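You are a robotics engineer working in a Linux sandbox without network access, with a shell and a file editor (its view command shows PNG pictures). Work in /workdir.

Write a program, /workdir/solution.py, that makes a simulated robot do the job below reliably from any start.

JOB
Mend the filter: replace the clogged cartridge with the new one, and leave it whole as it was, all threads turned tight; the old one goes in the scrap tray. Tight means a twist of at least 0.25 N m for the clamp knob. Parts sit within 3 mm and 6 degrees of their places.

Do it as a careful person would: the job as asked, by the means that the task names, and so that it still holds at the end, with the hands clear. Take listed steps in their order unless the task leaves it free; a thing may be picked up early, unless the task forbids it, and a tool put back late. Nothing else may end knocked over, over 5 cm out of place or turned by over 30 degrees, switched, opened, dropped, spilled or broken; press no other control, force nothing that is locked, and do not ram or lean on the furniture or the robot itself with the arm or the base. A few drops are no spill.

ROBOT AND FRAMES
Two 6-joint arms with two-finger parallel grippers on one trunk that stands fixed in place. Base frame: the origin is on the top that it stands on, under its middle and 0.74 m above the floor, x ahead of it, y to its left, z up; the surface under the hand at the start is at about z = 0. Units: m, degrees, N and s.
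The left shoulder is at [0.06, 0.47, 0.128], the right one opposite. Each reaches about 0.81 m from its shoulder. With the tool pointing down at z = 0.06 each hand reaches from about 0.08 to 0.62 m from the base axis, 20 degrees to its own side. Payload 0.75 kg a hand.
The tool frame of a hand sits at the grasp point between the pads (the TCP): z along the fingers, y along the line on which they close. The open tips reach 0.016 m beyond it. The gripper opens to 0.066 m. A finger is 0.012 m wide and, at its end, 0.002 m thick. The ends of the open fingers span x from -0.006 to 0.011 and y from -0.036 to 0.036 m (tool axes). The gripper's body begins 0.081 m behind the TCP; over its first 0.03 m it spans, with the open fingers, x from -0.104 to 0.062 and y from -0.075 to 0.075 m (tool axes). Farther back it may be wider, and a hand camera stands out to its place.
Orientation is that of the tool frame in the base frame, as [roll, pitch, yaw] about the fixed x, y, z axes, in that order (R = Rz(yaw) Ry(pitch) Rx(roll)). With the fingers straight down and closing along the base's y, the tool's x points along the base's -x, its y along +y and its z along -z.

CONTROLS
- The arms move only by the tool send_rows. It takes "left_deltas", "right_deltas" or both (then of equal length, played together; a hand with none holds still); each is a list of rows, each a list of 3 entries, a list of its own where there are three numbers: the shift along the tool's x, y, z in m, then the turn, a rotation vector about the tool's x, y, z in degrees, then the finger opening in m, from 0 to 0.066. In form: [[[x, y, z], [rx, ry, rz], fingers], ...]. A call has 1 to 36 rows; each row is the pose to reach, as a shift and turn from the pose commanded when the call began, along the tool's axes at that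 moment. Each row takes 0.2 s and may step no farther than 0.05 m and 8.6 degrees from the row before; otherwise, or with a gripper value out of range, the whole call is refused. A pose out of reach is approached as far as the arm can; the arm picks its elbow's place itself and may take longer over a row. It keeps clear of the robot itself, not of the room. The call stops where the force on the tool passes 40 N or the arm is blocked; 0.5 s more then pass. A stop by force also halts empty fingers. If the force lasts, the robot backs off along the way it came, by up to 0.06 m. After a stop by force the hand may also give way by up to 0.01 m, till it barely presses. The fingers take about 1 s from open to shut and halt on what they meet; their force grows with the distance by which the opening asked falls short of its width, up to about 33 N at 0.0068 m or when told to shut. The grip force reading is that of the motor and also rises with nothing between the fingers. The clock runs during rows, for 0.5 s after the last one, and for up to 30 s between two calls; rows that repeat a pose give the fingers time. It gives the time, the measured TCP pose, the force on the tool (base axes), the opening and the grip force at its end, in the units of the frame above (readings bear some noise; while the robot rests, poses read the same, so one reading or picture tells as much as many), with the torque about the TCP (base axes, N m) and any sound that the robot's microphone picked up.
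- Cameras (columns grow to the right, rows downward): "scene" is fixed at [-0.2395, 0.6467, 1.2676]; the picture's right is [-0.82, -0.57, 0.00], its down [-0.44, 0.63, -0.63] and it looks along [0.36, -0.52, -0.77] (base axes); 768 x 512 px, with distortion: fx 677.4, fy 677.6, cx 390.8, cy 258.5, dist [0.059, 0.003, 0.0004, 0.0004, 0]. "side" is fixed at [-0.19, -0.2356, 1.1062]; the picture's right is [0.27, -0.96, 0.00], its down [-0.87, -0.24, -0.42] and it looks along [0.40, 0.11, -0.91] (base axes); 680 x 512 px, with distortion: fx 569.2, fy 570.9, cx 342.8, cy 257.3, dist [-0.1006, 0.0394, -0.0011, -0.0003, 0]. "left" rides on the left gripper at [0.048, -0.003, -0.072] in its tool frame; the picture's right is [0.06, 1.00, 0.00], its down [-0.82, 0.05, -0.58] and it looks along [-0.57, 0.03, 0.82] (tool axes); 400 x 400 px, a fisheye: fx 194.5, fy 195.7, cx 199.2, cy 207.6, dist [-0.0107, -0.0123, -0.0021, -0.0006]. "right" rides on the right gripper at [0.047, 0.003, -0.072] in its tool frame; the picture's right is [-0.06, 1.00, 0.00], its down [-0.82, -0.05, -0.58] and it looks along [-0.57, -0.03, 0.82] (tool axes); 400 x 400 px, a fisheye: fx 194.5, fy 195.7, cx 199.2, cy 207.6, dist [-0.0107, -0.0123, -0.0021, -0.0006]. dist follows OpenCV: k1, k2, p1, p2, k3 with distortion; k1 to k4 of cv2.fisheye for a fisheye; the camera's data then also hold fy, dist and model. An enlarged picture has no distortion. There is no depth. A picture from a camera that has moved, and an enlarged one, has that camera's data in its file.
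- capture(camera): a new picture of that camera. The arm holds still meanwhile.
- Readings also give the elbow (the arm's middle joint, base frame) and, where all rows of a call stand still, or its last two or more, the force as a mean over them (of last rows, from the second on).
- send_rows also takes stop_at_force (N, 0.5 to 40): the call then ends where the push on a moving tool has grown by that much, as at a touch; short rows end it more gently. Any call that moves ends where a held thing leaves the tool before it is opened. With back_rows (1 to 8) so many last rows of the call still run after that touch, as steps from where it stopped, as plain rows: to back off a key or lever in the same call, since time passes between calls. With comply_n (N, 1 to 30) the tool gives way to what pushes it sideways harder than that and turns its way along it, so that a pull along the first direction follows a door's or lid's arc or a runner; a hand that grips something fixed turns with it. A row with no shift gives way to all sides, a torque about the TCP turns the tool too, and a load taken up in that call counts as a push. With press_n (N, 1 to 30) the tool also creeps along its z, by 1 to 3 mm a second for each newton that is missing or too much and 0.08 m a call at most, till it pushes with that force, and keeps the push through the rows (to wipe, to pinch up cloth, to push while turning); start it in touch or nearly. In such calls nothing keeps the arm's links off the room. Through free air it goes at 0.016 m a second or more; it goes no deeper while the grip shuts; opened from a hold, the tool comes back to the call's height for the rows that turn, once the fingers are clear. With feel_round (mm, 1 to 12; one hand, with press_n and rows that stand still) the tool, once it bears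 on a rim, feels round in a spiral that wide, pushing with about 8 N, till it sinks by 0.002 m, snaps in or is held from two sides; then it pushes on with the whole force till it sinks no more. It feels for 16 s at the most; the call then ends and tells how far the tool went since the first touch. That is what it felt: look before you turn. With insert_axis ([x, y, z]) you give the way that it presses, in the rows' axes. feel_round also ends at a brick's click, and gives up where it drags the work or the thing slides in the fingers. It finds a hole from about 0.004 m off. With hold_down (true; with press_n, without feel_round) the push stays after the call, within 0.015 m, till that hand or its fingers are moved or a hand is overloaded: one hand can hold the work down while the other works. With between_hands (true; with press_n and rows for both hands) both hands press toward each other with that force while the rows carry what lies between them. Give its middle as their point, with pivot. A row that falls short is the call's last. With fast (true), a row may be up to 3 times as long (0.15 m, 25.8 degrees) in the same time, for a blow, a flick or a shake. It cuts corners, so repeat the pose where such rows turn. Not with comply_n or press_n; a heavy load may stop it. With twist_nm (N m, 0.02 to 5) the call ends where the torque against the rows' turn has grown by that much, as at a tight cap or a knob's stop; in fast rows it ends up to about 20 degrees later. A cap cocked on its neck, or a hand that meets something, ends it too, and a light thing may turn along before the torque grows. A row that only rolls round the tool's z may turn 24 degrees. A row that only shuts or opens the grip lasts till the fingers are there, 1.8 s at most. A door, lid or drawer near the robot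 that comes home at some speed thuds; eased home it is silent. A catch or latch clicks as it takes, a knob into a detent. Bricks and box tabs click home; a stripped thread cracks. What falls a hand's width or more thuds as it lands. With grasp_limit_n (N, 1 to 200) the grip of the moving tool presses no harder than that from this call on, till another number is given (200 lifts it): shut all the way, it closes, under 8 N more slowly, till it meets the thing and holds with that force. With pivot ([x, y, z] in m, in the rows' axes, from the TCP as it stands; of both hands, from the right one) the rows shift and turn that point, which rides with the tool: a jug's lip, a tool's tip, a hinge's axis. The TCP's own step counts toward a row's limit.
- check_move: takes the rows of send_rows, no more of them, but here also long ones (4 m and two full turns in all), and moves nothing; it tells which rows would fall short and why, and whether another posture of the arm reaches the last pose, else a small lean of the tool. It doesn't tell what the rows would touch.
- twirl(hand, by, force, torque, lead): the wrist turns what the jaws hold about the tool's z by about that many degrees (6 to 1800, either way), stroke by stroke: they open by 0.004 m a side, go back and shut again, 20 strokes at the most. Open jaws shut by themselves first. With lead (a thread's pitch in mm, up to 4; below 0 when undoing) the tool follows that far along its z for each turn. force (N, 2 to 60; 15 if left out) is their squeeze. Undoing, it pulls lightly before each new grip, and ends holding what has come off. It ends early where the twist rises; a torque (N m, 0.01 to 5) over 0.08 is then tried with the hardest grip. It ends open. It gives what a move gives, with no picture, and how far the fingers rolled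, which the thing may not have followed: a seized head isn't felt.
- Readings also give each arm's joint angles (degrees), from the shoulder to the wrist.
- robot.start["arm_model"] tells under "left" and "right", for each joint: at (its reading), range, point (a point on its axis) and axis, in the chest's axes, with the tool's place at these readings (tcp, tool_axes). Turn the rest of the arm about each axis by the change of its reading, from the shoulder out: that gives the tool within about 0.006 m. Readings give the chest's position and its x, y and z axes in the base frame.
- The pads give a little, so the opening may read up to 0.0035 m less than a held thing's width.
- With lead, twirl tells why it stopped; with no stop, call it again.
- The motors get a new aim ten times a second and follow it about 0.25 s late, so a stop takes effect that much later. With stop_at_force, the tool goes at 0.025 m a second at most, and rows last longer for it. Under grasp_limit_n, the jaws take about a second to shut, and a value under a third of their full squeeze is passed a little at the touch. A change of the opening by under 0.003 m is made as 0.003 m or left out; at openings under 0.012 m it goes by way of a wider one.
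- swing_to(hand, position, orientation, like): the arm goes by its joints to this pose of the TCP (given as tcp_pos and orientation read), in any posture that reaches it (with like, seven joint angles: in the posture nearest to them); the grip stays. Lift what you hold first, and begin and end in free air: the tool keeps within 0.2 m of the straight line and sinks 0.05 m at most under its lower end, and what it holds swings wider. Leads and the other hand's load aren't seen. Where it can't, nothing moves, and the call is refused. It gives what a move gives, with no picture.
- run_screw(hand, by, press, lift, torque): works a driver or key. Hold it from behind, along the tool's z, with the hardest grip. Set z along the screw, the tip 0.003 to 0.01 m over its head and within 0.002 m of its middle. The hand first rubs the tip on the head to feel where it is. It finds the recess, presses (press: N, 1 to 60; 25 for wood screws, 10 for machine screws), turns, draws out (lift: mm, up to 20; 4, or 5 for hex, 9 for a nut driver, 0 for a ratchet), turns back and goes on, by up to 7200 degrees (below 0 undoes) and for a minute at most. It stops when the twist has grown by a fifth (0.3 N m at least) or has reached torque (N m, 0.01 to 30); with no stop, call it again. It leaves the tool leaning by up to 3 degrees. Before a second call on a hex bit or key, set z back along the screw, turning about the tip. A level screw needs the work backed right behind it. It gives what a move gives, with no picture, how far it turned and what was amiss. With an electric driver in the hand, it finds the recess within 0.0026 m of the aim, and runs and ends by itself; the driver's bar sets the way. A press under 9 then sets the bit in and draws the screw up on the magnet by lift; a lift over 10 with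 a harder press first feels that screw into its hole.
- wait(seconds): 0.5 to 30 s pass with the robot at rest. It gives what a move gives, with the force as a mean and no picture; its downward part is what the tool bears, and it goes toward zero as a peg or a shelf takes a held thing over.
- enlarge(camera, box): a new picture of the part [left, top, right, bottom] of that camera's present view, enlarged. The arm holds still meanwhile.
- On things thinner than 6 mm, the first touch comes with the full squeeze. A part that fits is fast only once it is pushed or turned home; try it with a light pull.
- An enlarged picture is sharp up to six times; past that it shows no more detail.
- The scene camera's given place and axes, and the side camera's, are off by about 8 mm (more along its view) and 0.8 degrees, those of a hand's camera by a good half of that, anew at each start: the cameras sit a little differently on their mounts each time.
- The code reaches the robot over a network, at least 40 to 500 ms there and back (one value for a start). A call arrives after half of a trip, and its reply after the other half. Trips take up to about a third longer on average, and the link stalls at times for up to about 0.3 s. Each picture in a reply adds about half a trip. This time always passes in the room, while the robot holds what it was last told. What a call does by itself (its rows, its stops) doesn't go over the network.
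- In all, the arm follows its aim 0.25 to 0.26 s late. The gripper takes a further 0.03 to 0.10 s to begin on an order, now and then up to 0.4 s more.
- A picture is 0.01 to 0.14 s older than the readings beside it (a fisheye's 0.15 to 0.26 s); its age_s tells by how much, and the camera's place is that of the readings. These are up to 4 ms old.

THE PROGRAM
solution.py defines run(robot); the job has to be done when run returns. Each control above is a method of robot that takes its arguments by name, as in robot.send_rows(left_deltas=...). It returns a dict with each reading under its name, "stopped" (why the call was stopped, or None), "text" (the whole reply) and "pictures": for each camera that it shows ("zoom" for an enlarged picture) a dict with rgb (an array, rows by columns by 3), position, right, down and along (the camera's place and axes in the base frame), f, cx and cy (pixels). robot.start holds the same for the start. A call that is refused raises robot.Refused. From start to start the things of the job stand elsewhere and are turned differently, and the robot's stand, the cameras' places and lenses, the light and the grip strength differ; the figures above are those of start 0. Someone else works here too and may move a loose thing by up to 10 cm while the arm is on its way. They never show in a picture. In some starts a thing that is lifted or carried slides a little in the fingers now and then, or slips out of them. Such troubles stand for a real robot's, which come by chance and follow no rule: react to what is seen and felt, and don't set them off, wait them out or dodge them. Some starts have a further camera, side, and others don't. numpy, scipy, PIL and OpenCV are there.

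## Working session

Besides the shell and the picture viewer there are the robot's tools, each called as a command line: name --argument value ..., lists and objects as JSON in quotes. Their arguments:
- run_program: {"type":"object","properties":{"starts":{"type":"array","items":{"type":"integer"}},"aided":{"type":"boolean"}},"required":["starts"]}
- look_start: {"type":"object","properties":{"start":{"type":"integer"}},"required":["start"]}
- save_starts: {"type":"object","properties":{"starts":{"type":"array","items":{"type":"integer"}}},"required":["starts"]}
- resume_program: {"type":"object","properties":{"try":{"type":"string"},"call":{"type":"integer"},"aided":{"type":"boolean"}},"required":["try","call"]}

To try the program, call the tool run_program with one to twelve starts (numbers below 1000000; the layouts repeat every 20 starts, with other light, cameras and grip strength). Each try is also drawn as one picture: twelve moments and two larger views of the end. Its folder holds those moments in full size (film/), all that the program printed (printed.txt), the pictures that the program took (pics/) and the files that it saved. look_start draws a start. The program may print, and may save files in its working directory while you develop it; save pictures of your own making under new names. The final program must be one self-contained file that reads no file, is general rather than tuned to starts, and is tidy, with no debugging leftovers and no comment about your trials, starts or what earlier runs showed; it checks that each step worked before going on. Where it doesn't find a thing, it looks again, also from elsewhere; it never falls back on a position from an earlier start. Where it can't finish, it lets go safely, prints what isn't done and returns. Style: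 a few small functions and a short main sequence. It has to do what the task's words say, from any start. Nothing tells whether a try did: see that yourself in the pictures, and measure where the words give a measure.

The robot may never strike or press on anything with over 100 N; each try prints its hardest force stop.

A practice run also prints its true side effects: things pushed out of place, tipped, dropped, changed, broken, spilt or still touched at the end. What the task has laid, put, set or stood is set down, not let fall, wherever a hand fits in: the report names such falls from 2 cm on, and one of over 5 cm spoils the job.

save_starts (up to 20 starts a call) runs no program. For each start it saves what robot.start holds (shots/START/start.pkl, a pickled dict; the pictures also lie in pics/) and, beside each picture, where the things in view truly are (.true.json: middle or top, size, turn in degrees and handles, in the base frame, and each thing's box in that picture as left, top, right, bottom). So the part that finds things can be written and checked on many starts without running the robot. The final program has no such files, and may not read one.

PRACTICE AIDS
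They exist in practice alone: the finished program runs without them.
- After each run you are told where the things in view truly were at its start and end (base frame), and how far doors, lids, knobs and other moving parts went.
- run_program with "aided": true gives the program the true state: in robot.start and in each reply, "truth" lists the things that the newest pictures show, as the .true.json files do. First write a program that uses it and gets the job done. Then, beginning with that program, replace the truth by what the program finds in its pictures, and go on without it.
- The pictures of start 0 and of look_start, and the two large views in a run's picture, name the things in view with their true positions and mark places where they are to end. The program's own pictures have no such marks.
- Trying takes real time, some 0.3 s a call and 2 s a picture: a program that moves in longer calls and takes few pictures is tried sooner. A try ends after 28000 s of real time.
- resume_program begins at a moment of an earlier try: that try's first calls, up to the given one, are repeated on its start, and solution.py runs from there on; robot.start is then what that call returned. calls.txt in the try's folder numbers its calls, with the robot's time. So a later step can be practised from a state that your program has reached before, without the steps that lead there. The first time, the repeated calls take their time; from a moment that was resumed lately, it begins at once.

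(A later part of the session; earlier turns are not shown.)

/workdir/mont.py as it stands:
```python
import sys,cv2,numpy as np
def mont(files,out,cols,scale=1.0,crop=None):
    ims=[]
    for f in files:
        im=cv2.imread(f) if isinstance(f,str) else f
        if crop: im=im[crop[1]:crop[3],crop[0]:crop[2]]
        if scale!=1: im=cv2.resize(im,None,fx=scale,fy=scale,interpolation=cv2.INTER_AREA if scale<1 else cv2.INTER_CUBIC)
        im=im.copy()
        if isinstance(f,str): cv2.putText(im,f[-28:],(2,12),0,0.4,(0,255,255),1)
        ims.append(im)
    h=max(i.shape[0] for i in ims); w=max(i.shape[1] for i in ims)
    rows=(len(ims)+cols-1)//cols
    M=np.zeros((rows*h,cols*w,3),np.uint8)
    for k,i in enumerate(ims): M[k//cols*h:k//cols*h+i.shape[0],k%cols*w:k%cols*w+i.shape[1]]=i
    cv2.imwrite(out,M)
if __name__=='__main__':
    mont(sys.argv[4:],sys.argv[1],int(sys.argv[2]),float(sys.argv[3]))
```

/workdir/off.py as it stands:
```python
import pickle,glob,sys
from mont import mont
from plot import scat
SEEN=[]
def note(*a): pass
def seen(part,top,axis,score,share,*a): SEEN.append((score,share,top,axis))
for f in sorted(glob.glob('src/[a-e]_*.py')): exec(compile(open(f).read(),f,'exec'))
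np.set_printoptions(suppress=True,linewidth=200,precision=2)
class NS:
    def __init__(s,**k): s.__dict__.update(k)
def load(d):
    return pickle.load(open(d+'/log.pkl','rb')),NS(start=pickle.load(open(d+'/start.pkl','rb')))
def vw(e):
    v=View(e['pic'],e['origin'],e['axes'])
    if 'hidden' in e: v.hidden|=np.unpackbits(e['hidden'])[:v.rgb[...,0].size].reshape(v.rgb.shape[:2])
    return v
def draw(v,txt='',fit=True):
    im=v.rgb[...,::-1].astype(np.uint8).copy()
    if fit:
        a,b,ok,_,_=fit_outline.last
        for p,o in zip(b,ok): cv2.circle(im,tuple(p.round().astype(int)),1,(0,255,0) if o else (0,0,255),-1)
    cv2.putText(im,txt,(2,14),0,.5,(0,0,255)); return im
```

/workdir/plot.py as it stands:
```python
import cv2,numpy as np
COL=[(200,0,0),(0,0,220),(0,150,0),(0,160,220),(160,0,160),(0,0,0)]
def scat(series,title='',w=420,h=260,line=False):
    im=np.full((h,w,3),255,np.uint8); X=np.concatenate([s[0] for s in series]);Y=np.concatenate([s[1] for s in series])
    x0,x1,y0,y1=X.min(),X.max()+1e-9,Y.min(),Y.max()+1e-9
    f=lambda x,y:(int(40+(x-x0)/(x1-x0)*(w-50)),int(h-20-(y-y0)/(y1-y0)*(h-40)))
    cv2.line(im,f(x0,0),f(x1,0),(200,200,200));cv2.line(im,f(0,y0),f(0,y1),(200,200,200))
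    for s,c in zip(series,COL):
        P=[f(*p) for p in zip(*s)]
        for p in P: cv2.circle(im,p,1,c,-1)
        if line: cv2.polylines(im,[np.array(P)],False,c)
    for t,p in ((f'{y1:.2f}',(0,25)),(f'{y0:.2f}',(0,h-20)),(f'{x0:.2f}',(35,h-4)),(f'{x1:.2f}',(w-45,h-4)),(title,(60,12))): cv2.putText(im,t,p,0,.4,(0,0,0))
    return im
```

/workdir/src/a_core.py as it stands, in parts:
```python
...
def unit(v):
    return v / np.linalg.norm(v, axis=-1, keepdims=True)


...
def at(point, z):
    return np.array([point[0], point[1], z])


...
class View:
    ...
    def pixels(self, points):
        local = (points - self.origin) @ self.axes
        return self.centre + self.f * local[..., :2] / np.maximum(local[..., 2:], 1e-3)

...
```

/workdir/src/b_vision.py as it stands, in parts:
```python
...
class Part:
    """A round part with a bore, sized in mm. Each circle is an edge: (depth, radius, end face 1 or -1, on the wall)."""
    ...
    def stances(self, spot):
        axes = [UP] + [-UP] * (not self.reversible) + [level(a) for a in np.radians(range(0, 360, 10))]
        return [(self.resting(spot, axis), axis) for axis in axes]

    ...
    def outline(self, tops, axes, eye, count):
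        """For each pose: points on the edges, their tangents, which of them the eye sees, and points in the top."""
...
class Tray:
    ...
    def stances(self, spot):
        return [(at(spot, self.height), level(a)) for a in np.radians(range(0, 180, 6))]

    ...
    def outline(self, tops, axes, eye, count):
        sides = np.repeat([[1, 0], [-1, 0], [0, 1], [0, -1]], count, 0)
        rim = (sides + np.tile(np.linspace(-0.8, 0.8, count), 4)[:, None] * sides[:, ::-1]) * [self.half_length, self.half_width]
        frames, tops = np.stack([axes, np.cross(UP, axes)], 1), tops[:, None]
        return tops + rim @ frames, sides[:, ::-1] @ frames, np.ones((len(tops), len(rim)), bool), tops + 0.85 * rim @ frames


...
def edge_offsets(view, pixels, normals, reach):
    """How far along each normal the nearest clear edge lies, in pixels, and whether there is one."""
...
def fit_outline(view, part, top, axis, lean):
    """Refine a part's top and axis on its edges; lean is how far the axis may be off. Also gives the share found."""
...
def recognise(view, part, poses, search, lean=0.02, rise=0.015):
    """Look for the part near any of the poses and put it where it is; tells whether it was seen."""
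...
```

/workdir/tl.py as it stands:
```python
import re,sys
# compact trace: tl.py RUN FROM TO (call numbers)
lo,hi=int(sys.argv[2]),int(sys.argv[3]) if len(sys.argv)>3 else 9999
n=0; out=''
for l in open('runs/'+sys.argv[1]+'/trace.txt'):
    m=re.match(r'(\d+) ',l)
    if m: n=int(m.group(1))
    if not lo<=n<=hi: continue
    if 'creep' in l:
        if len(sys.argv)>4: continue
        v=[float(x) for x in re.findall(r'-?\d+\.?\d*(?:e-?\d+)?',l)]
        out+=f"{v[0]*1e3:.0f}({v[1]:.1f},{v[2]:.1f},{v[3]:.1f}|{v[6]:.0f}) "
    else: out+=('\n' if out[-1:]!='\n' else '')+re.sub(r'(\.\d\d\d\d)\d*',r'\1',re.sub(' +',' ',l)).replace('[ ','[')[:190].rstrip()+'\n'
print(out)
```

run_program --starts '[0,5,8,19]' --aided true

```text
start 0: the program ran to its end; ended at 1153 s after 638 calls; force stops 1, the hardest at 40 N; side effects: none; picture: runs/019_start0/film.png
truly, at the start (base frame, m): new cartridge middle [0.152, 0.015, 0.036], turned -60.0 degrees; strainer hood middle [0.185, 0.15, 0.092], turned -90.0 degrees; spacer ring middle [0.185, 0.15, 0.115], turned -90.0 degrees; filter bowl middle [0.185, 0.15, 0.082], turned -90.0 degrees; clamp knob middle [0.185, 0.15, 0.144], turned -90.0 degrees; clogged cartridge middle [0.185, 0.15, 0.066], turned -90.0 degrees; scrap tray top [0.131, -0.143, 0.004], turned -175.0 degrees; leaflet middle [0.492, 0.201, 0.133], turned -97.0 degrees
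truly, at the end (base frame, m): new cartridge middle [0.185, 0.15, 0.066], turned -50.0 degrees; strainer hood middle [0.186, 0.15, 0.092], turned -74.0 degrees; spacer ring middle [0.185, 0.151, 0.115], turned 166.0 degrees; filter bowl middle [0.058, 0.135, 0.028], turned -112.0 degrees; clamp knob middle [0.067, 0.225, 0.01], turned -1.0 degrees; clogged cartridge middle [0.146, 0.266, 0.036], turned -148.0 degrees; scrap tray top [0.131, -0.143, 0.004], turned -175.0 degrees; leaflet middle [0.492, 0.201, 0.133], turned -97.0 degrees
182 put_aside strainer hood MISHAP the strainer hood does not sit right in the fingers
210 put_aside strainer hood MISHAP the strainer hood is not where it was
402 put_on bowl MISHAP the bowl is not where it was
427 put_on bowl MISHAP the bowl does not sit right in the fingers
467 put_on bowl MISHAP stopped in row 1 (left hand): the force on the tool passed its limit at 40 N (the readings
479 put_on bowl MISHAP the bowl is not where it was
522 put_on bowl MISHAP the bowl is not where it was
535 put_on bowl MISHAP the bowl is not where it was
558 put_on bowl MISHAP the bowl does not keep still
602 put_on bowl MISHAP the bowl does not keep still
618 put_on bowl MISHAP the bowl is not where it was
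628 put_on bowl MISHAP the left hand cannot reach [ 0.127 -0.111  0.103]
Not finished, the filter is not put together again: gave up on the bowl: the left hand cannot reach [ 0.127 -0.111  0.103]

start 5: the program ran to its end; ended at 991 s after 501 calls; force stops 5, the hardest at 54 N; side effects: none; picture: runs/019_start5/film.png
truly, at the start (base frame, m): new cartridge middle [0.182, -0.02, 0.036], turned -154.0 degrees; strainer hood middle [0.185, 0.15, 0.092], turned -90.0 degrees; spacer ring middle [0.185, 0.15, 0.115], turned -90.0 degrees; filter bowl middle [0.185, 0.15, 0.082], turned -90.0 degrees; clamp knob middle [0.185, 0.15, 0.144], turned -90.0 degrees; clogged cartridge middle [0.185, 0.15, 0.066], turned -90.0 degrees; scrap tray top [0.195, -0.185, 0.004], turned -90.0 degrees; leaflet middle [0.412, 0.126, 0.133], turned -110.0 degrees; scrap tray middle [0.195, -0.185, 0.018], turned -90.0 degrees
truly, at the end (base frame, m): new cartridge middle [0.185, 0.149, 0.066], turned -147.0 degrees; strainer hood middle [0.184, 0.15, 0.092], turned 124.0 degrees; spacer ring middle [0.234, 0.334, 0.01], turned -58.0 degrees; filter bowl middle [0.085, 0.238, 0.052], turned -105.0 degrees; clamp knob middle [0.047, 0.143, 0.01], turned 47.0 degrees; clogged cartridge middle [-0.036, 0.156, 0.036], turned 157.0 degrees; scrap tray top [0.195, -0.185, 0.004], turned -90.0 degrees; leaflet middle [0.497, 0.049, 0.133], turned -104.0 degrees; scrap tray middle [0.195, -0.185, 0.018], turned -90.0 degrees
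179 put_aside strainer hood MISHAP the strainer hood does not sit right in the fingers
335 put_on strainer hood MISHAP stopped in row 1 (left hand): the force on the tool passed its limit at 45 N (the readings
353 put_on strainer hood MISHAP the strainer hood is not where it was
369 put_on strainer hood MISHAP the strainer hood is not where it was
379 put_on strainer hood MISHAP the strainer hood is not where it was
389 put_on strainer hood MISHAP the strainer hood is not where it was
405 put_on strainer hood MISHAP the strainer hood is not where it was
412 put_on strainer hood MISHAP stopped in row 6 (left hand): the force on the tool passed its limit at 50 N (the readings
419 put_on strainer hood MISHAP stopped in row 7 (left hand): the force on the tool passed its limit at 54 N (the readings
426 put_on strainer hood MISHAP stopped in row 7 (left hand): the force on the tool passed its limit at 47 N (the readings
Not finished, the filter is not put together again: gave up on the strainer hood: stopped in row 7 (left hand): the force on the tool passed its limit at 47 N (the readings are from after the stop); the commanded pose is now the measured one

start 8: the program ran to its end; ended at 1316 s after 606 calls; force stops 1, the hardest at 46 N; side effects: none; picture: runs/019_start8/film.png
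truly, at the start (base frame, m): new cartridge middle [0.13, -0.026, 0.036], turned 33.0 degrees; strainer hood middle [0.335, 0.1, 0.092], turned -90.0 degrees; spacer ring middle [0.335, 0.1, 0.115], turned -90.0 degrees; filter bowl middle [0.335, 0.1, 0.082], turned -90.0 degrees; clamp knob middle [0.335, 0.1, 0.144], turned -90.0 degrees; clogged cartridge middle [0.335, 0.1, 0.066], turned -90.0 degrees; scrap tray top [0.345, -0.235, 0.004], turned -90.0 degrees; scrap tray middle [0.345, -0.235, 0.018], turned -90.0 degrees; leaflet middle [0.621, 0.047, 0.133], turned -96.0 degrees
truly, at the end (base frame, m): new cartridge middle [0.335, 0.099, 0.066], turned 110.0 degrees; strainer hood middle [0.36, 0.235, 0.023], turned 118.0 degrees; spacer ring middle [0.282, 0.244, 0.01], turned -98.0 degrees; filter bowl middle [0.197, 0.1, 0.052], turned -106.0 degrees; clamp knob middle [0.23, 0.186, 0.01], turned 90.0 degrees; clogged cartridge middle [0.208, 0.261, 0.036], turned -92.0 degrees; scrap tray top [0.345, -0.235, 0.004], turned -90.0 degrees; scrap tray middle [0.345, -0.235, 0.018], turned -90.0 degrees; leaflet middle [0.621, 0.047, 0.133], turned -96.0 degrees
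199 put_aside strainer hood MISHAP the strainer hood does not sit right in the fingers
430 put_on strainer hood MISHAP the strainer hood is not where it was
492 put_on strainer hood MISHAP the strainer hood was not seen well enough
521 put_on strainer hood MISHAP the strainer hood was not seen well enough
542 put_on strainer hood MISHAP stopped in row 1 (left hand): the arm was blocked (hand on something outside); the command
561 put_on strainer hood MISHAP stopped in row 1 (left hand): the force on the tool passed its limit at 46 N (the readings
579 put_on strainer hood MISHAP the strainer hood is not where it was
592 put_on strainer hood MISHAP the strainer hood is not where it was
Not finished, the filter is not put together again: gave up on the strainer hood: the strainer hood is not where it was

start 19: the program ran to its end; ended at 1122 s after 472 calls; force stops 1, the hardest at 40 N; side effects: none; picture: runs/019_start19/film.png
truly, at the start (base frame, m): new cartridge middle [0.148, 0.027, 0.036], turned -74.0 degrees; strainer hood middle [0.115, -0.1, 0.092], turned 90.0 degrees; spacer ring middle [0.115, -0.1, 0.115], turned 90.0 degrees; filter bowl middle [0.115, -0.1, 0.082], turned 90.0 degrees; clamp knob middle [0.115, -0.1, 0.144], turned 90.0 degrees; clogged cartridge middle [0.115, -0.1, 0.066], turned 90.0 degrees; scrap tray top [0.105, 0.235, 0.004], turned 90.0 degrees; scrap tray middle [0.105, 0.235, 0.018], turned 90.0 degrees
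truly, at the end (base frame, m): new cartridge middle [0.115, -0.099, 0.066], turned -70.0 degrees; strainer hood middle [0.248, -0.1, 0.014], turned 145.0 degrees; spacer ring middle [0.249, -0.1, 0.037], turned 145.0 degrees; filter bowl middle [0.128, -0.243, 0.052], turned 83.0 degrees; clamp knob middle [0.23, -0.18, 0.01], turned -165.0 degrees; clogged cartridge middle [-0.013, -0.241, 0.036], turned 119.0 degrees; scrap tray top [0.105, 0.235, 0.004], turned 90.0 degrees; scrap tray middle [0.105, 0.235, 0.018], turned 90.0 degrees
197 put_aside strainer hood MISHAP the strainer hood does not sit right in the fingers
304 put_on strainer hood MISHAP the strainer hood is not where it was
314 put_on strainer hood MISHAP the strainer hood is not where it was
327 put_on strainer hood MISHAP the strainer hood is not where it was
335 put_on strainer hood MISHAP the right hand cannot reach [ 0.241 -0.039  0.057]
356 put_on strainer hood MISHAP the strainer hood is not where it was
370 put_on strainer hood MISHAP the strainer hood is not where it was
383 put_on strainer hood MISHAP the strainer hood is not where it was
398 put_on strainer hood MISHAP the strainer hood is not where it was
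409 put_on strainer hood MISHAP stopped in row 4 (right hand): the force on the tool passed its limit at 40 N (the reading
429 put_on strainer hood MISHAP the strainer hood is not where it was
441 put_on strainer hood MISHAP the strainer hood is not where it was
459 put_on strainer hood MISHAP the strainer hood is not where it was
Not finished, the filter is not put together again: gave up on the strainer hood: the strainer hood is not where it was
```

```bash
cd /workdir && cat > sf.py <<'E'
# sf.py "cond" RUN... : logged views with their fits (cond sees i,e,f=last fit or {})
import sys,pickle,glob,cv2,numpy as np
from mont import mont
ims=[]
for d in sys.argv[2:]:
  for d in sorted(glob.glob('runs/'+d)):
    for i,e in enumerate(pickle.load(open(d+'/log.pkl','rb'))):
        f=(e.get('fits') or [dict(name='',score=0,share=0,search=0)])[-1]; n=e['n']
        if not eval(sys.argv[1]): continue
        im=e['pic']['rgb'][...,::-1].copy()
        h=np.unpackbits(e['hidden'])[:im[...,0].size].reshape(im.shape[:2]); im[(h>0)&(cv2.erode(h,np.ones((3,3)))==0)]=(255,255,0)
        cv2.putText(im,f"{d[5:]} #{i} n{n}",(2,14),0,.5,(0,0,255))
        for k,f in enumerate(e.get('fits',[])):
            for p,o in zip(f['fit'][1],f['fit'][2]): cv2.circle(im,tuple(np.clip(p,-999,999).round().astype(int)),1,(0,255,0) if o else (0,0,255),-1)
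            cv2.putText(im,f"{f['name'][:9]} {f['score']:.2f} {f['share']:.2f}",(2,30+16*k),0,.5,(0,0,255))
        ims.append(im)
print(len(ims)); mont(ims[:30],'v/a.png',6 if len(ims)>20 else 5 if len(ims)>8 else 4,.8 if len(ims)>20 else 1)
E
python sf.py "'hood' in f['name'] and n<360" 019_start19 019_start5;  python tl.py 019_start19 165 200 x
```

```text
36

168 #42 saw bowl [0.1264 -0.2362 0.144 ] moved [0.6 -0.9 -0.1] axis [0.0, 0.0, 1.0] tool [0.6 -0.5 -8.7] 0.82 0.97 T[0.13, -0.235, 0.093] 1
173 down bowl [-0.1241 0.4444 -0.1045]
176 ===== put_aside strainer hood
choose True 0.0139 [0.113 -0.1025 0.101 ] [81.6 6.5 105.8 1.8 66.2 -0.5]
181 #43 saw spacer ring [0.1126 -0.1021 0.1251] moved [-0.3801 0.4349 0.1431] axis [0.01, -0.01, 1.0] tool [-0.7 0.3 35.9] 0.63 0.80 T[0.115, -0.1, 0.115] 0
181 #43 saw strainer hood [0.1124 -0.1019 0.1048] moved [0.006 0.075 -0.3851] axis [0.01, -0.01, 1.0] tool [-1.1 0.5 56.3] 0.68 0.90 T[0.115, -0.1, 0.092] 0
184 #44 saw spacer ring [0.1126 -0.1023 0.1251] moved [-0.0179 -0.1408 0.2981] axis [0.01, -0.01, 1.0] tool [0.2 -0.2 23.7] 0.63 0.92 T[0.115, -0.1, 0.115] 0
184 #44 saw strainer hood [0.1124 -0.1022 0.105 ] moved [0.0167 0.022 -0.0878] axis [0.01, -0.01, 1.0] tool [0.1 0.1 43.8] 0.66 0.95 T[0.115, -0.1, 0.092] 0
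189 close strainer hood 0.0445
choose True 0.0161 [0.0001 -0.1656 0.0225] [101.5 4.4 126.4 0.6 47.2 73. ]
197 #45 saw spacer ring [-0.0025 -0.1638 0.0865] moved [0.267 -0.2633 -0.0688] axis [-0.0, 0.0, 1.0] tool [0.5 -0.6 -24.4] 0.80 0.96 T[0.001, -0.163, 0.076] 1
197 #45 saw strainer hood [-0.0025 -0.1637 0.0667] moved [-0.0307 0.0258 0.1654] axis [0.01, -0.0, 1.0] tool [0.3 -0.4 -4.6] 0.26 0.93 T[0.001, -0.163, 0.052] 1
197 MISHAP the strainer hood does not sit right in the fingers
choose True 0.0161 [0.0001 -0.1656 0.0225] [101.5 4.4 126.4 0.6 47.2 73. ]
```

View /workdir/v/a.png

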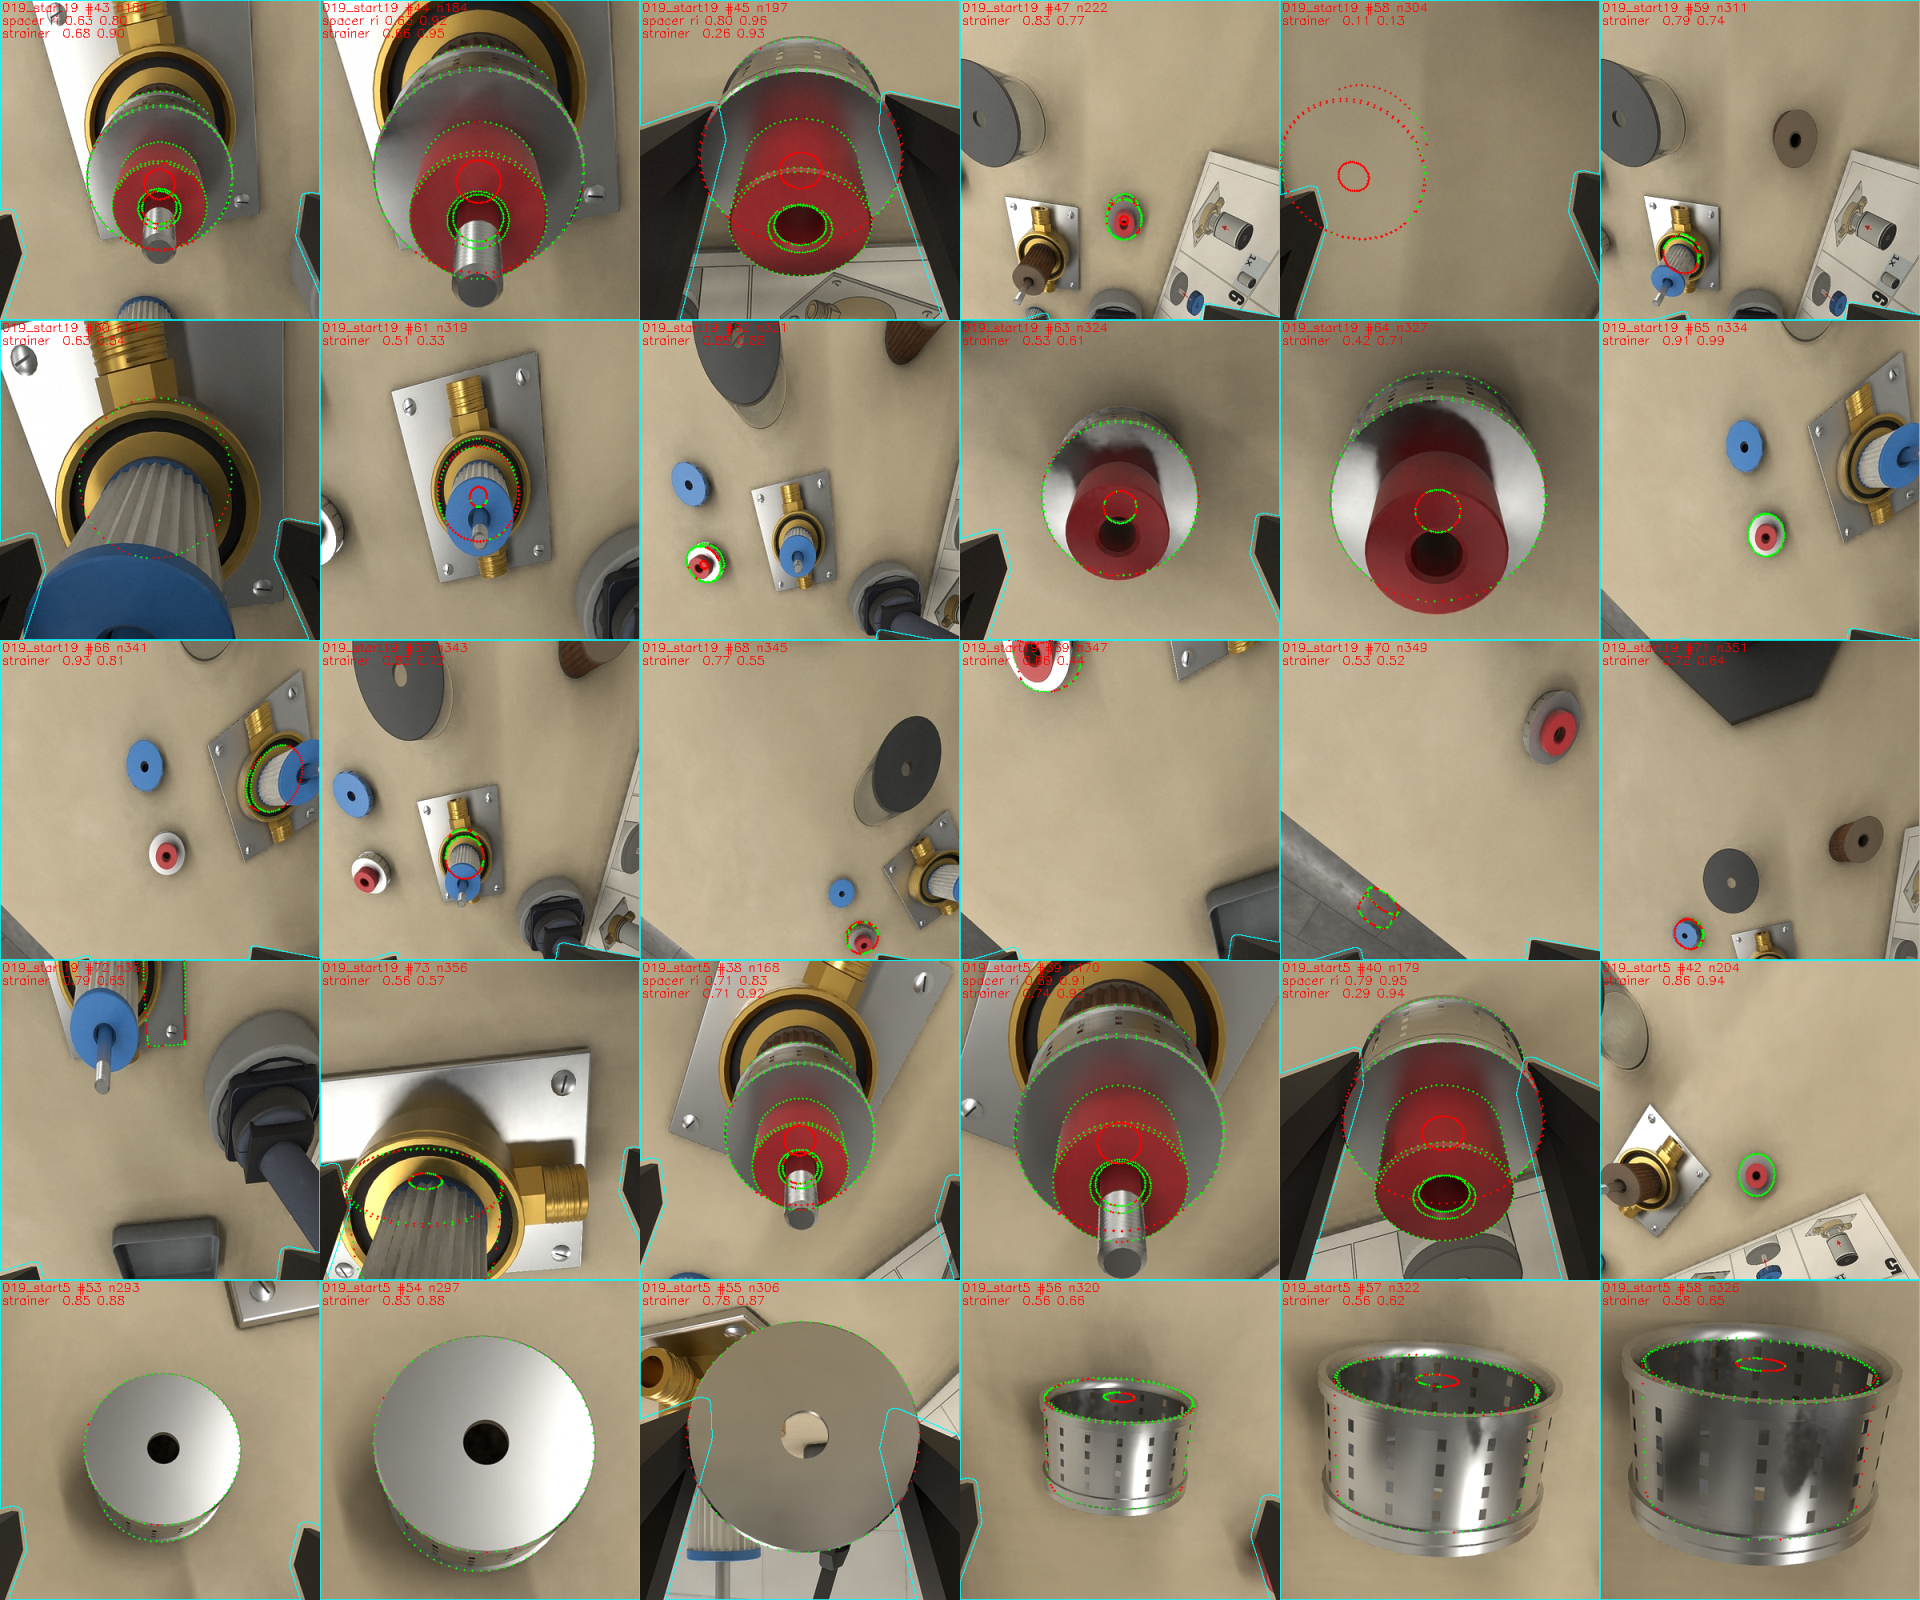

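```bash
cd /workdir
python - <<'E'
import pickle,cv2,numpy as np
from mont import mont
ims=[]
for d in ('019_start0','019_start5','019_start8'):
    L=pickle.load(open(f'runs/{d}/log.pkl','rb')); last=None
    for i,e in enumerate(L):
        f=(e.get('fits') or [{}])[-1]; n={'bowl':'filter bowl'}.get(f.get('name'),f.get('name')); t=e['truth'].get(n)
        if t and t['tilt']>20 and f['search']<.05:
            print(d[4:],i,n[:8],t['tilt'],t['yaw'],end=' | ')
            im=e['pic']['rgb'][...,::-1].copy(); cv2.putText(im,f'{d} {i}',(2,14),0,.5,(0,0,255)); ims.append(im)
mont(ims[:24],'v/a.png',6,.8)
E
grep END runs/019*/trace.txt
```

```text
start0 69 filter b 90 68.0 | start0 71 filter b 92 69.0 | start0 72 filter b 92 69.0 | start0 73 filter b 92 69.0 | start0 74 filter b 92 69.0 | start0 77 filter b 90 -114.0 | start0 79 filter b 90 -114.0 | start0 80 filter b 90 -114.0 | start0 81 filter b 90 64.0 | start0 82 filter b 90 67.0 | start0 83 filter b 90 67.0 | start0 84 filter b 90 67.0 | start0 86 filter b 90 67.0 | start0 87 filter b 90 67.0 | start0 89 filter b 90 67.0 | start0 90 filter b 90 67.0 | start0 91 filter b 90 67.0 | start0 92 filter b 90 67.0 | start0 94 filter b 90 67.0 | start0 95 filter b 90 67.0 | start0 96 filter b 90 -83.0 | start0 97 filter b 90 -112.0 | start0 98 filter b 90 -112.0 | start0 99 filter b 90 -112.0 | start0 100 filter b 90 -112.0 | start0 104 filter b 90 -112.0 | start5 55 strainer 90 154.0 | start5 56 strainer 90 155.0 | start5 57 strainer 90 155.0 | start5 58 strainer 90 155.0 | start5 64 strainer 90 155.0 | start5 69 strainer 90 155.0 | start5 71 strainer 90 155.0 | start5 73 strainer 90 155.0 | start5 78 strainer 90 155.0 | start5 84 strainer 90 155.0 | start5 85 strainer 90 155.0 | start8 58 strainer 88 123.0 | start8 59 strainer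 90 121.0 | start8 60 strainer 90 121.0 | start8 61 strainer 91 119.0 | start8 62 strainer 90 120.0 | start8 63 strainer 90 120.0 | start8 64 strainer 90 123.0 | start8 65 strainer 90 121.0 | start8 66 strainer 90 121.0 | start8 67 strainer 90 120.0 | start8 68 strainer 90 119.0 | start8 69 strainer 90 119.0 | start8 70 strainer 91 118.0 | start8 71 strainer 90 118.0 | start8 90 strainer 90 118.0 | start8 91 strainer 90 118.0 | start8 92 strainer 90 118.0 | start8 93 strainer 90 118.0 | start8 94 strainer 90 118.0 | start8 95 strainer 90 118.0 | start8 96 strainer 90 118.0 | start8 97 strainer 90 118.0 | start8 98 strainer 90 118.0 | start8 99 strainer 90 118.0 | start8 103 strainer 90 118.0 | start8 104 strainer 90 118.0 | start8 105 strainer 90 118.0 | start8 106 strainer 90 118.0 | start8 107 strainer 90 118.0 | start8 108 strainer 90 118.0 | start8 109 strainer 90 118.0 | start8 110 strainer 90 118.0 | start8 111 strainer 90 118.0 | start8 112 strainer 90 118.0 | start8 116 strainer 90 118.0 | start8 117 strainer 90 118.0 | start8 120 strainer 90 118.0 | start8 121 strainer 90 118.0 | start8 122 strainer 90 118.0 | start8 127 strainer 90 118.0 | start8 130 strainer 90 118.0 | runs/019_start0/trace.txt:638 END 240.4
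runs/019_start19/trace.txt:472 END 317.4
runs/019_start5/trace.txt:501 END 223.7
runs/019_start8/trace.txt:606 END 279.8
```

View /workdir/v/a.png

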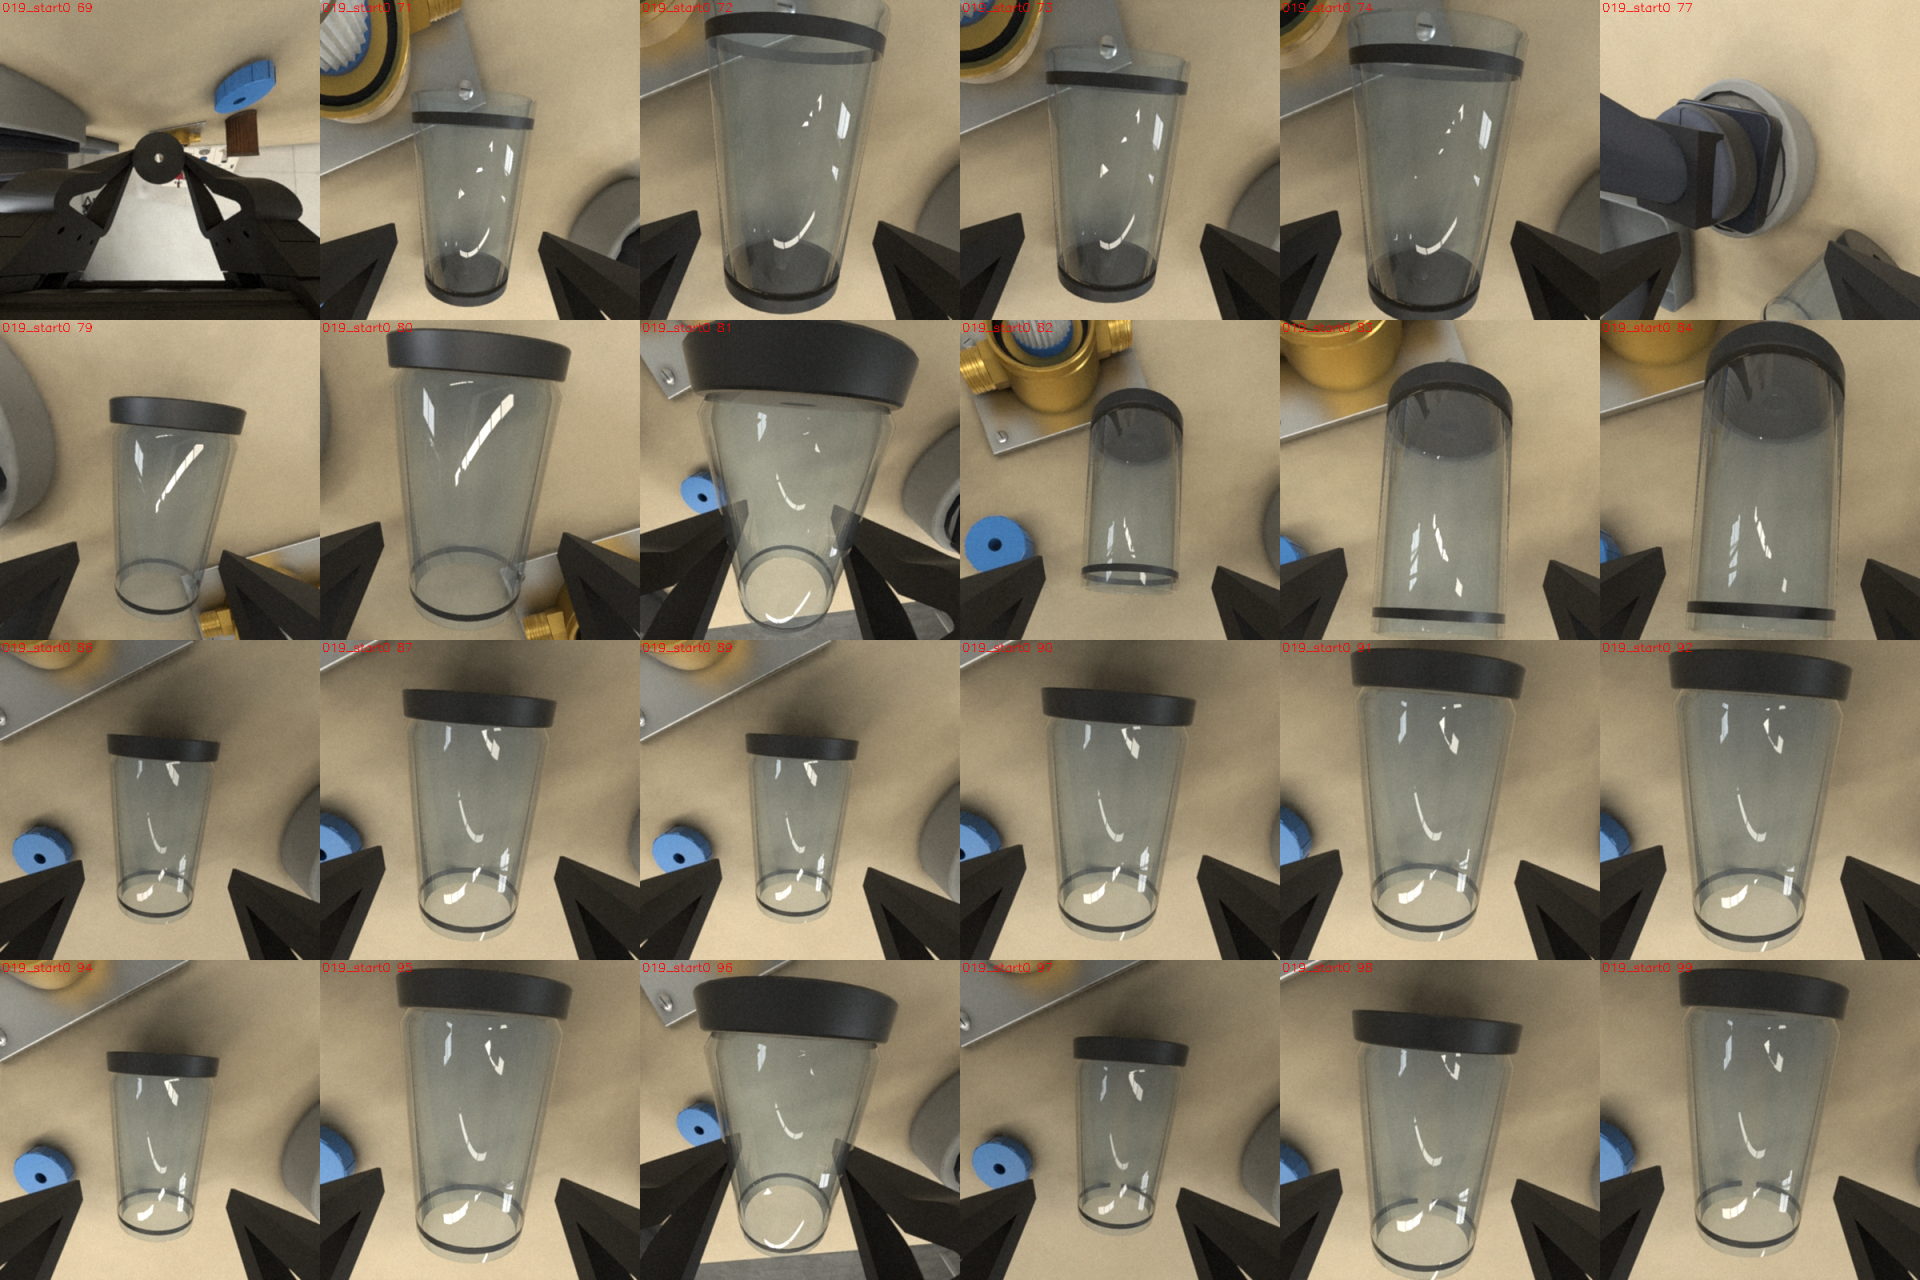

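```bash
cd /workdir && cat > m5.py <<'E'
from off import *
def refine(part,items,fixed):
    poses=[]
    for v,c in items:
        recognise(v,part,part.stances(at(c,0))[2:],.006,.05,.006); poses.append(SEEN[-1][2:])
    for it in range(8):
        A={};ims=[]
        for j,(v,c) in enumerate(items):
            sh,top,ax,last=fit_outline(v,part,*poses[j],.05); poses[j]=(top,ax); ims.append(draw(v,f'{sh:.2f} {((top-ax*part.height/2-c)*1e3).round()}'))
            if sh<.4: continue
            pts,tan,seen_,_=part.outline(top[None],ax[None],v.origin,72); pts,tan=pts[seen_],tan[seen_]; ids=np.nonzero(seen_[0])[0]//72
            px=v.pixels(pts); n=unit(v.pixels(pts+1e-4*tan)-px)[:,::-1]*[-1,1]; mm=.001*v.f/np.linalg.norm(top-v.origin)
            off,found=edge_offsets(v,px,n,max(2,(1.2 if it<3 else .6)*mm))
            J=np.c_[((v.pixels(pts-.001*ax)-px)*n).sum(1),((v.pixels(pts+.001*np.cross(tan,ax))-px)*n).sum(1)]
            for k in range(len(part.circles)):
                s=(ids==k)&found; A.setdefault(k,[]).append(np.c_[J[s],off[s]])
        for k,a in A.items():
            a=np.vstack(a); w=np.array([30 if (k,i) in fixed else 1 for i in (0,1)])*5.
            x=least_squares(lambda x:np.r_[a[:,:2]@(x*(w<10))-a[:,2],x],[0,0],loss='cauchy').x; part.circles[k,:2]+=x*.001
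            if it==7: print(k,part.circles[k,:2]*1e3,len(a),(np.abs(a[:,2])<1).mean().round(2))
    return ims
L0,_=load('runs/019_start0'); L5,_=load('runs/019_start5'); L8,_=load('runs/019_start8')
bowl=Part("bowl",29,104,134,8,plainness,[(0,4.8,1,0),(.5,29,1,1),(8.5,29,-1,1),(91,28.3,0,1),(95,28.3,-1,1),(104,28,-1,1)])
ims=refine(bowl,[(vw(L0[i]),np.array(L0[i]['truth']['filter bowl']['centre'])) for i in (71,73,74,79,80,81,82,83,87,96)],{(0,0),(0,1),(1,0),(1,1)})
hood=Part("hood",23,27,105,4,plainness,[(0,4.8,1,0),(.5,23,1,1),(4.5,23,0,1),(25,23,0,1),(26.5,23,-1,1),(26,20,-1,0)])
ims+=refine(hood,[(vw(L[i]),np.array(L[i]['truth']['strainer hood']['centre'])) for L,i in [(L5,56),(L5,57),(L5,58)]+[(L8,i) for i in (59,60,62,63,65,66,68)]],{(0,0),(0,1),(1,0),(1,1)})
mont(ims,'v/a.png',5)
C=pickle.load(open('runs/019_start0/calls.pkl','rb')); fs={e['n']:e['pic']['f'] for e in L0}
print(sorted([(round(fs[c['n']]),c['kw']['box']) for c in C if c['name']=='enlarge'])[:14])
E
python m5.py
```

```text
0 [0.  4.8] 0 nan
1 [ 0.5 29. ] 204 0.66
2 [ 8.39 29.47] 311 0.79
3 [90.62 29.09] 225 0.68
4 [94.81 29.06] 234 0.84
5 [104.02  27.4 ] 212 0.57
0 [0.  4.8] 0 nan
1 [ 0.5 23. ] 259 0.64
2 [ 4.4  23.25] 257 0.75
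3 [25.42 21.12] 252 0.37
4 [26.62 23.03] 455 0.6
5 [25.77 20.38] 432 0.62
[(93, [46, 42, 348, 345]), (93, [116, 0, 287, 131]), (93, [118, 0, 283, 130]), (196, [104, 48, 303, 319]), (206, [105, 55, 305, 318]), (245, [117, 17, 281, 173]), (263, [127, 47, 279, 262]), (264, [129, 47, 277, 262]), (268, [131, 49, 278, 263]), (268, [132, 47, 275, 260]), (270, [127, 49, 275, 263]), (272, [119, 25, 276, 182]), (272, [133, 44, 269, 252]), (273, [121, 22, 276, 170])]/workdir/m5.py:20: RuntimeWarning: Mean of empty slice.
  if it==7: print(k,part.circles[k,:2]*1e3,len(a),(np.abs(a[:,2])<1).mean().round(2))
numpy/_core/_methods.py:144: RuntimeWarning: invalid value encountered in scalar divide
  ret = ret.dtype.type(ret / rcount)
```

View /workdir/v/a.png

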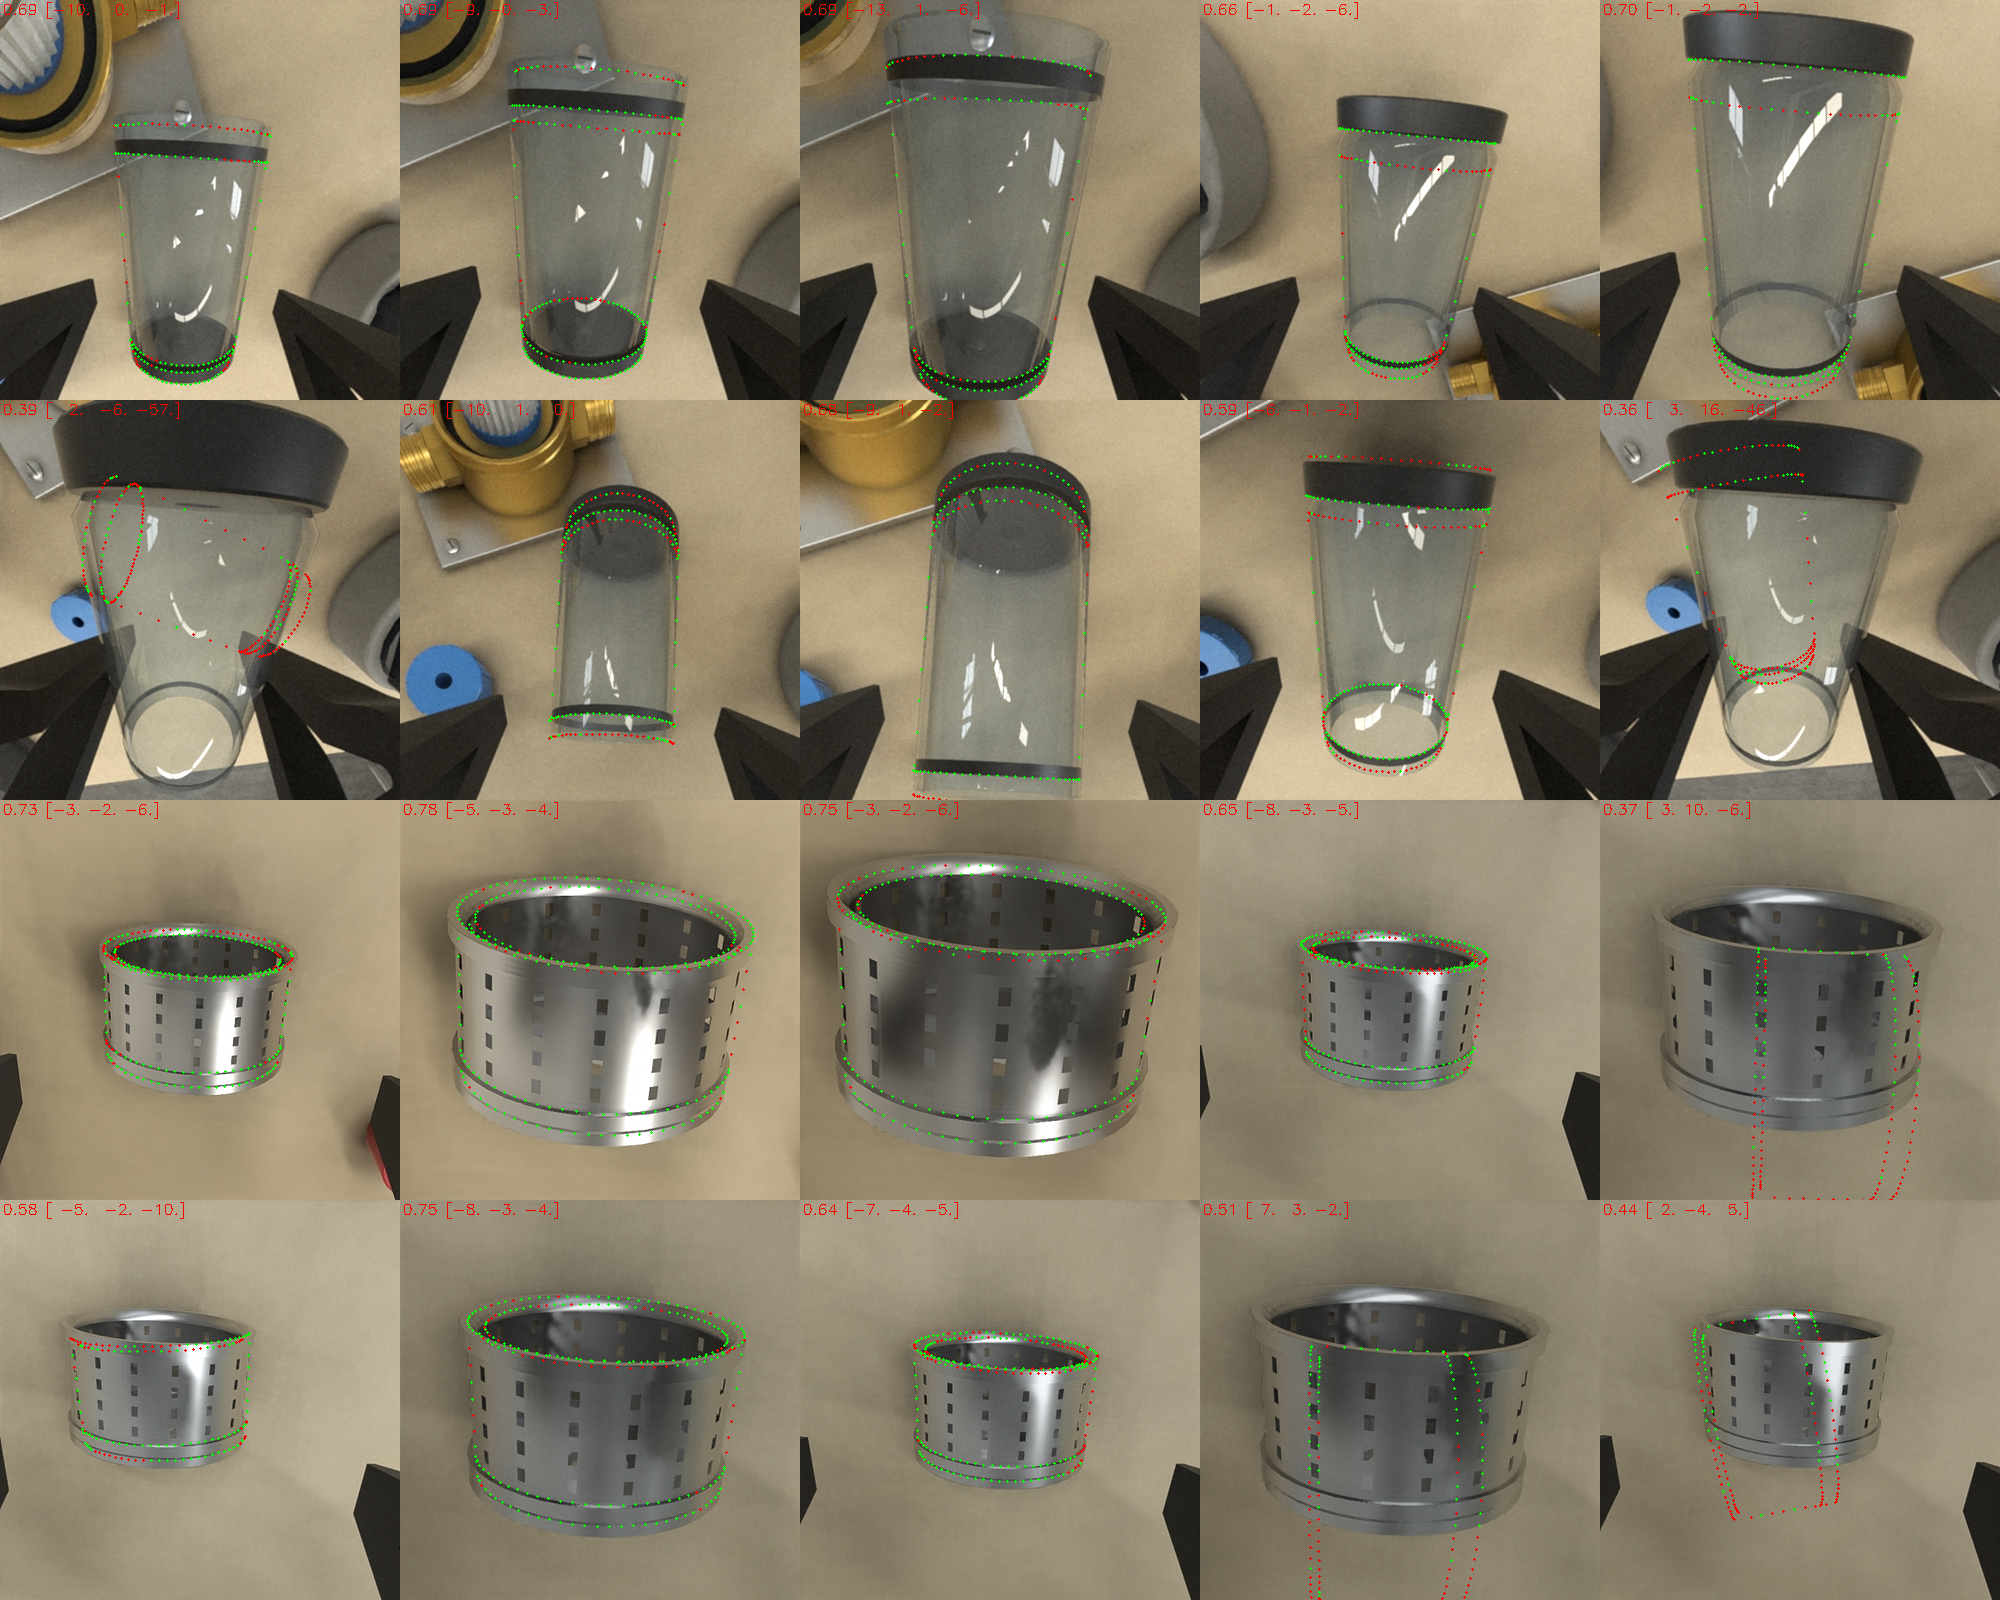

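```bash
cd /workdir && python - <<'E'
from off import *
L0,_=load('runs/019_start0'); L5,_=load('runs/019_start5')
ims=[]
for e in (L5[58],L0[80]):
    im=cv2.resize(e['pic']['rgb'][...,::-1],None,fx=2.5,fy=2.5,interpolation=cv2.INTER_CUBIC); ims.append(im)
cv2.imwrite('v/a.png',np.hstack(ims))
E
```

```text
(no output)
```

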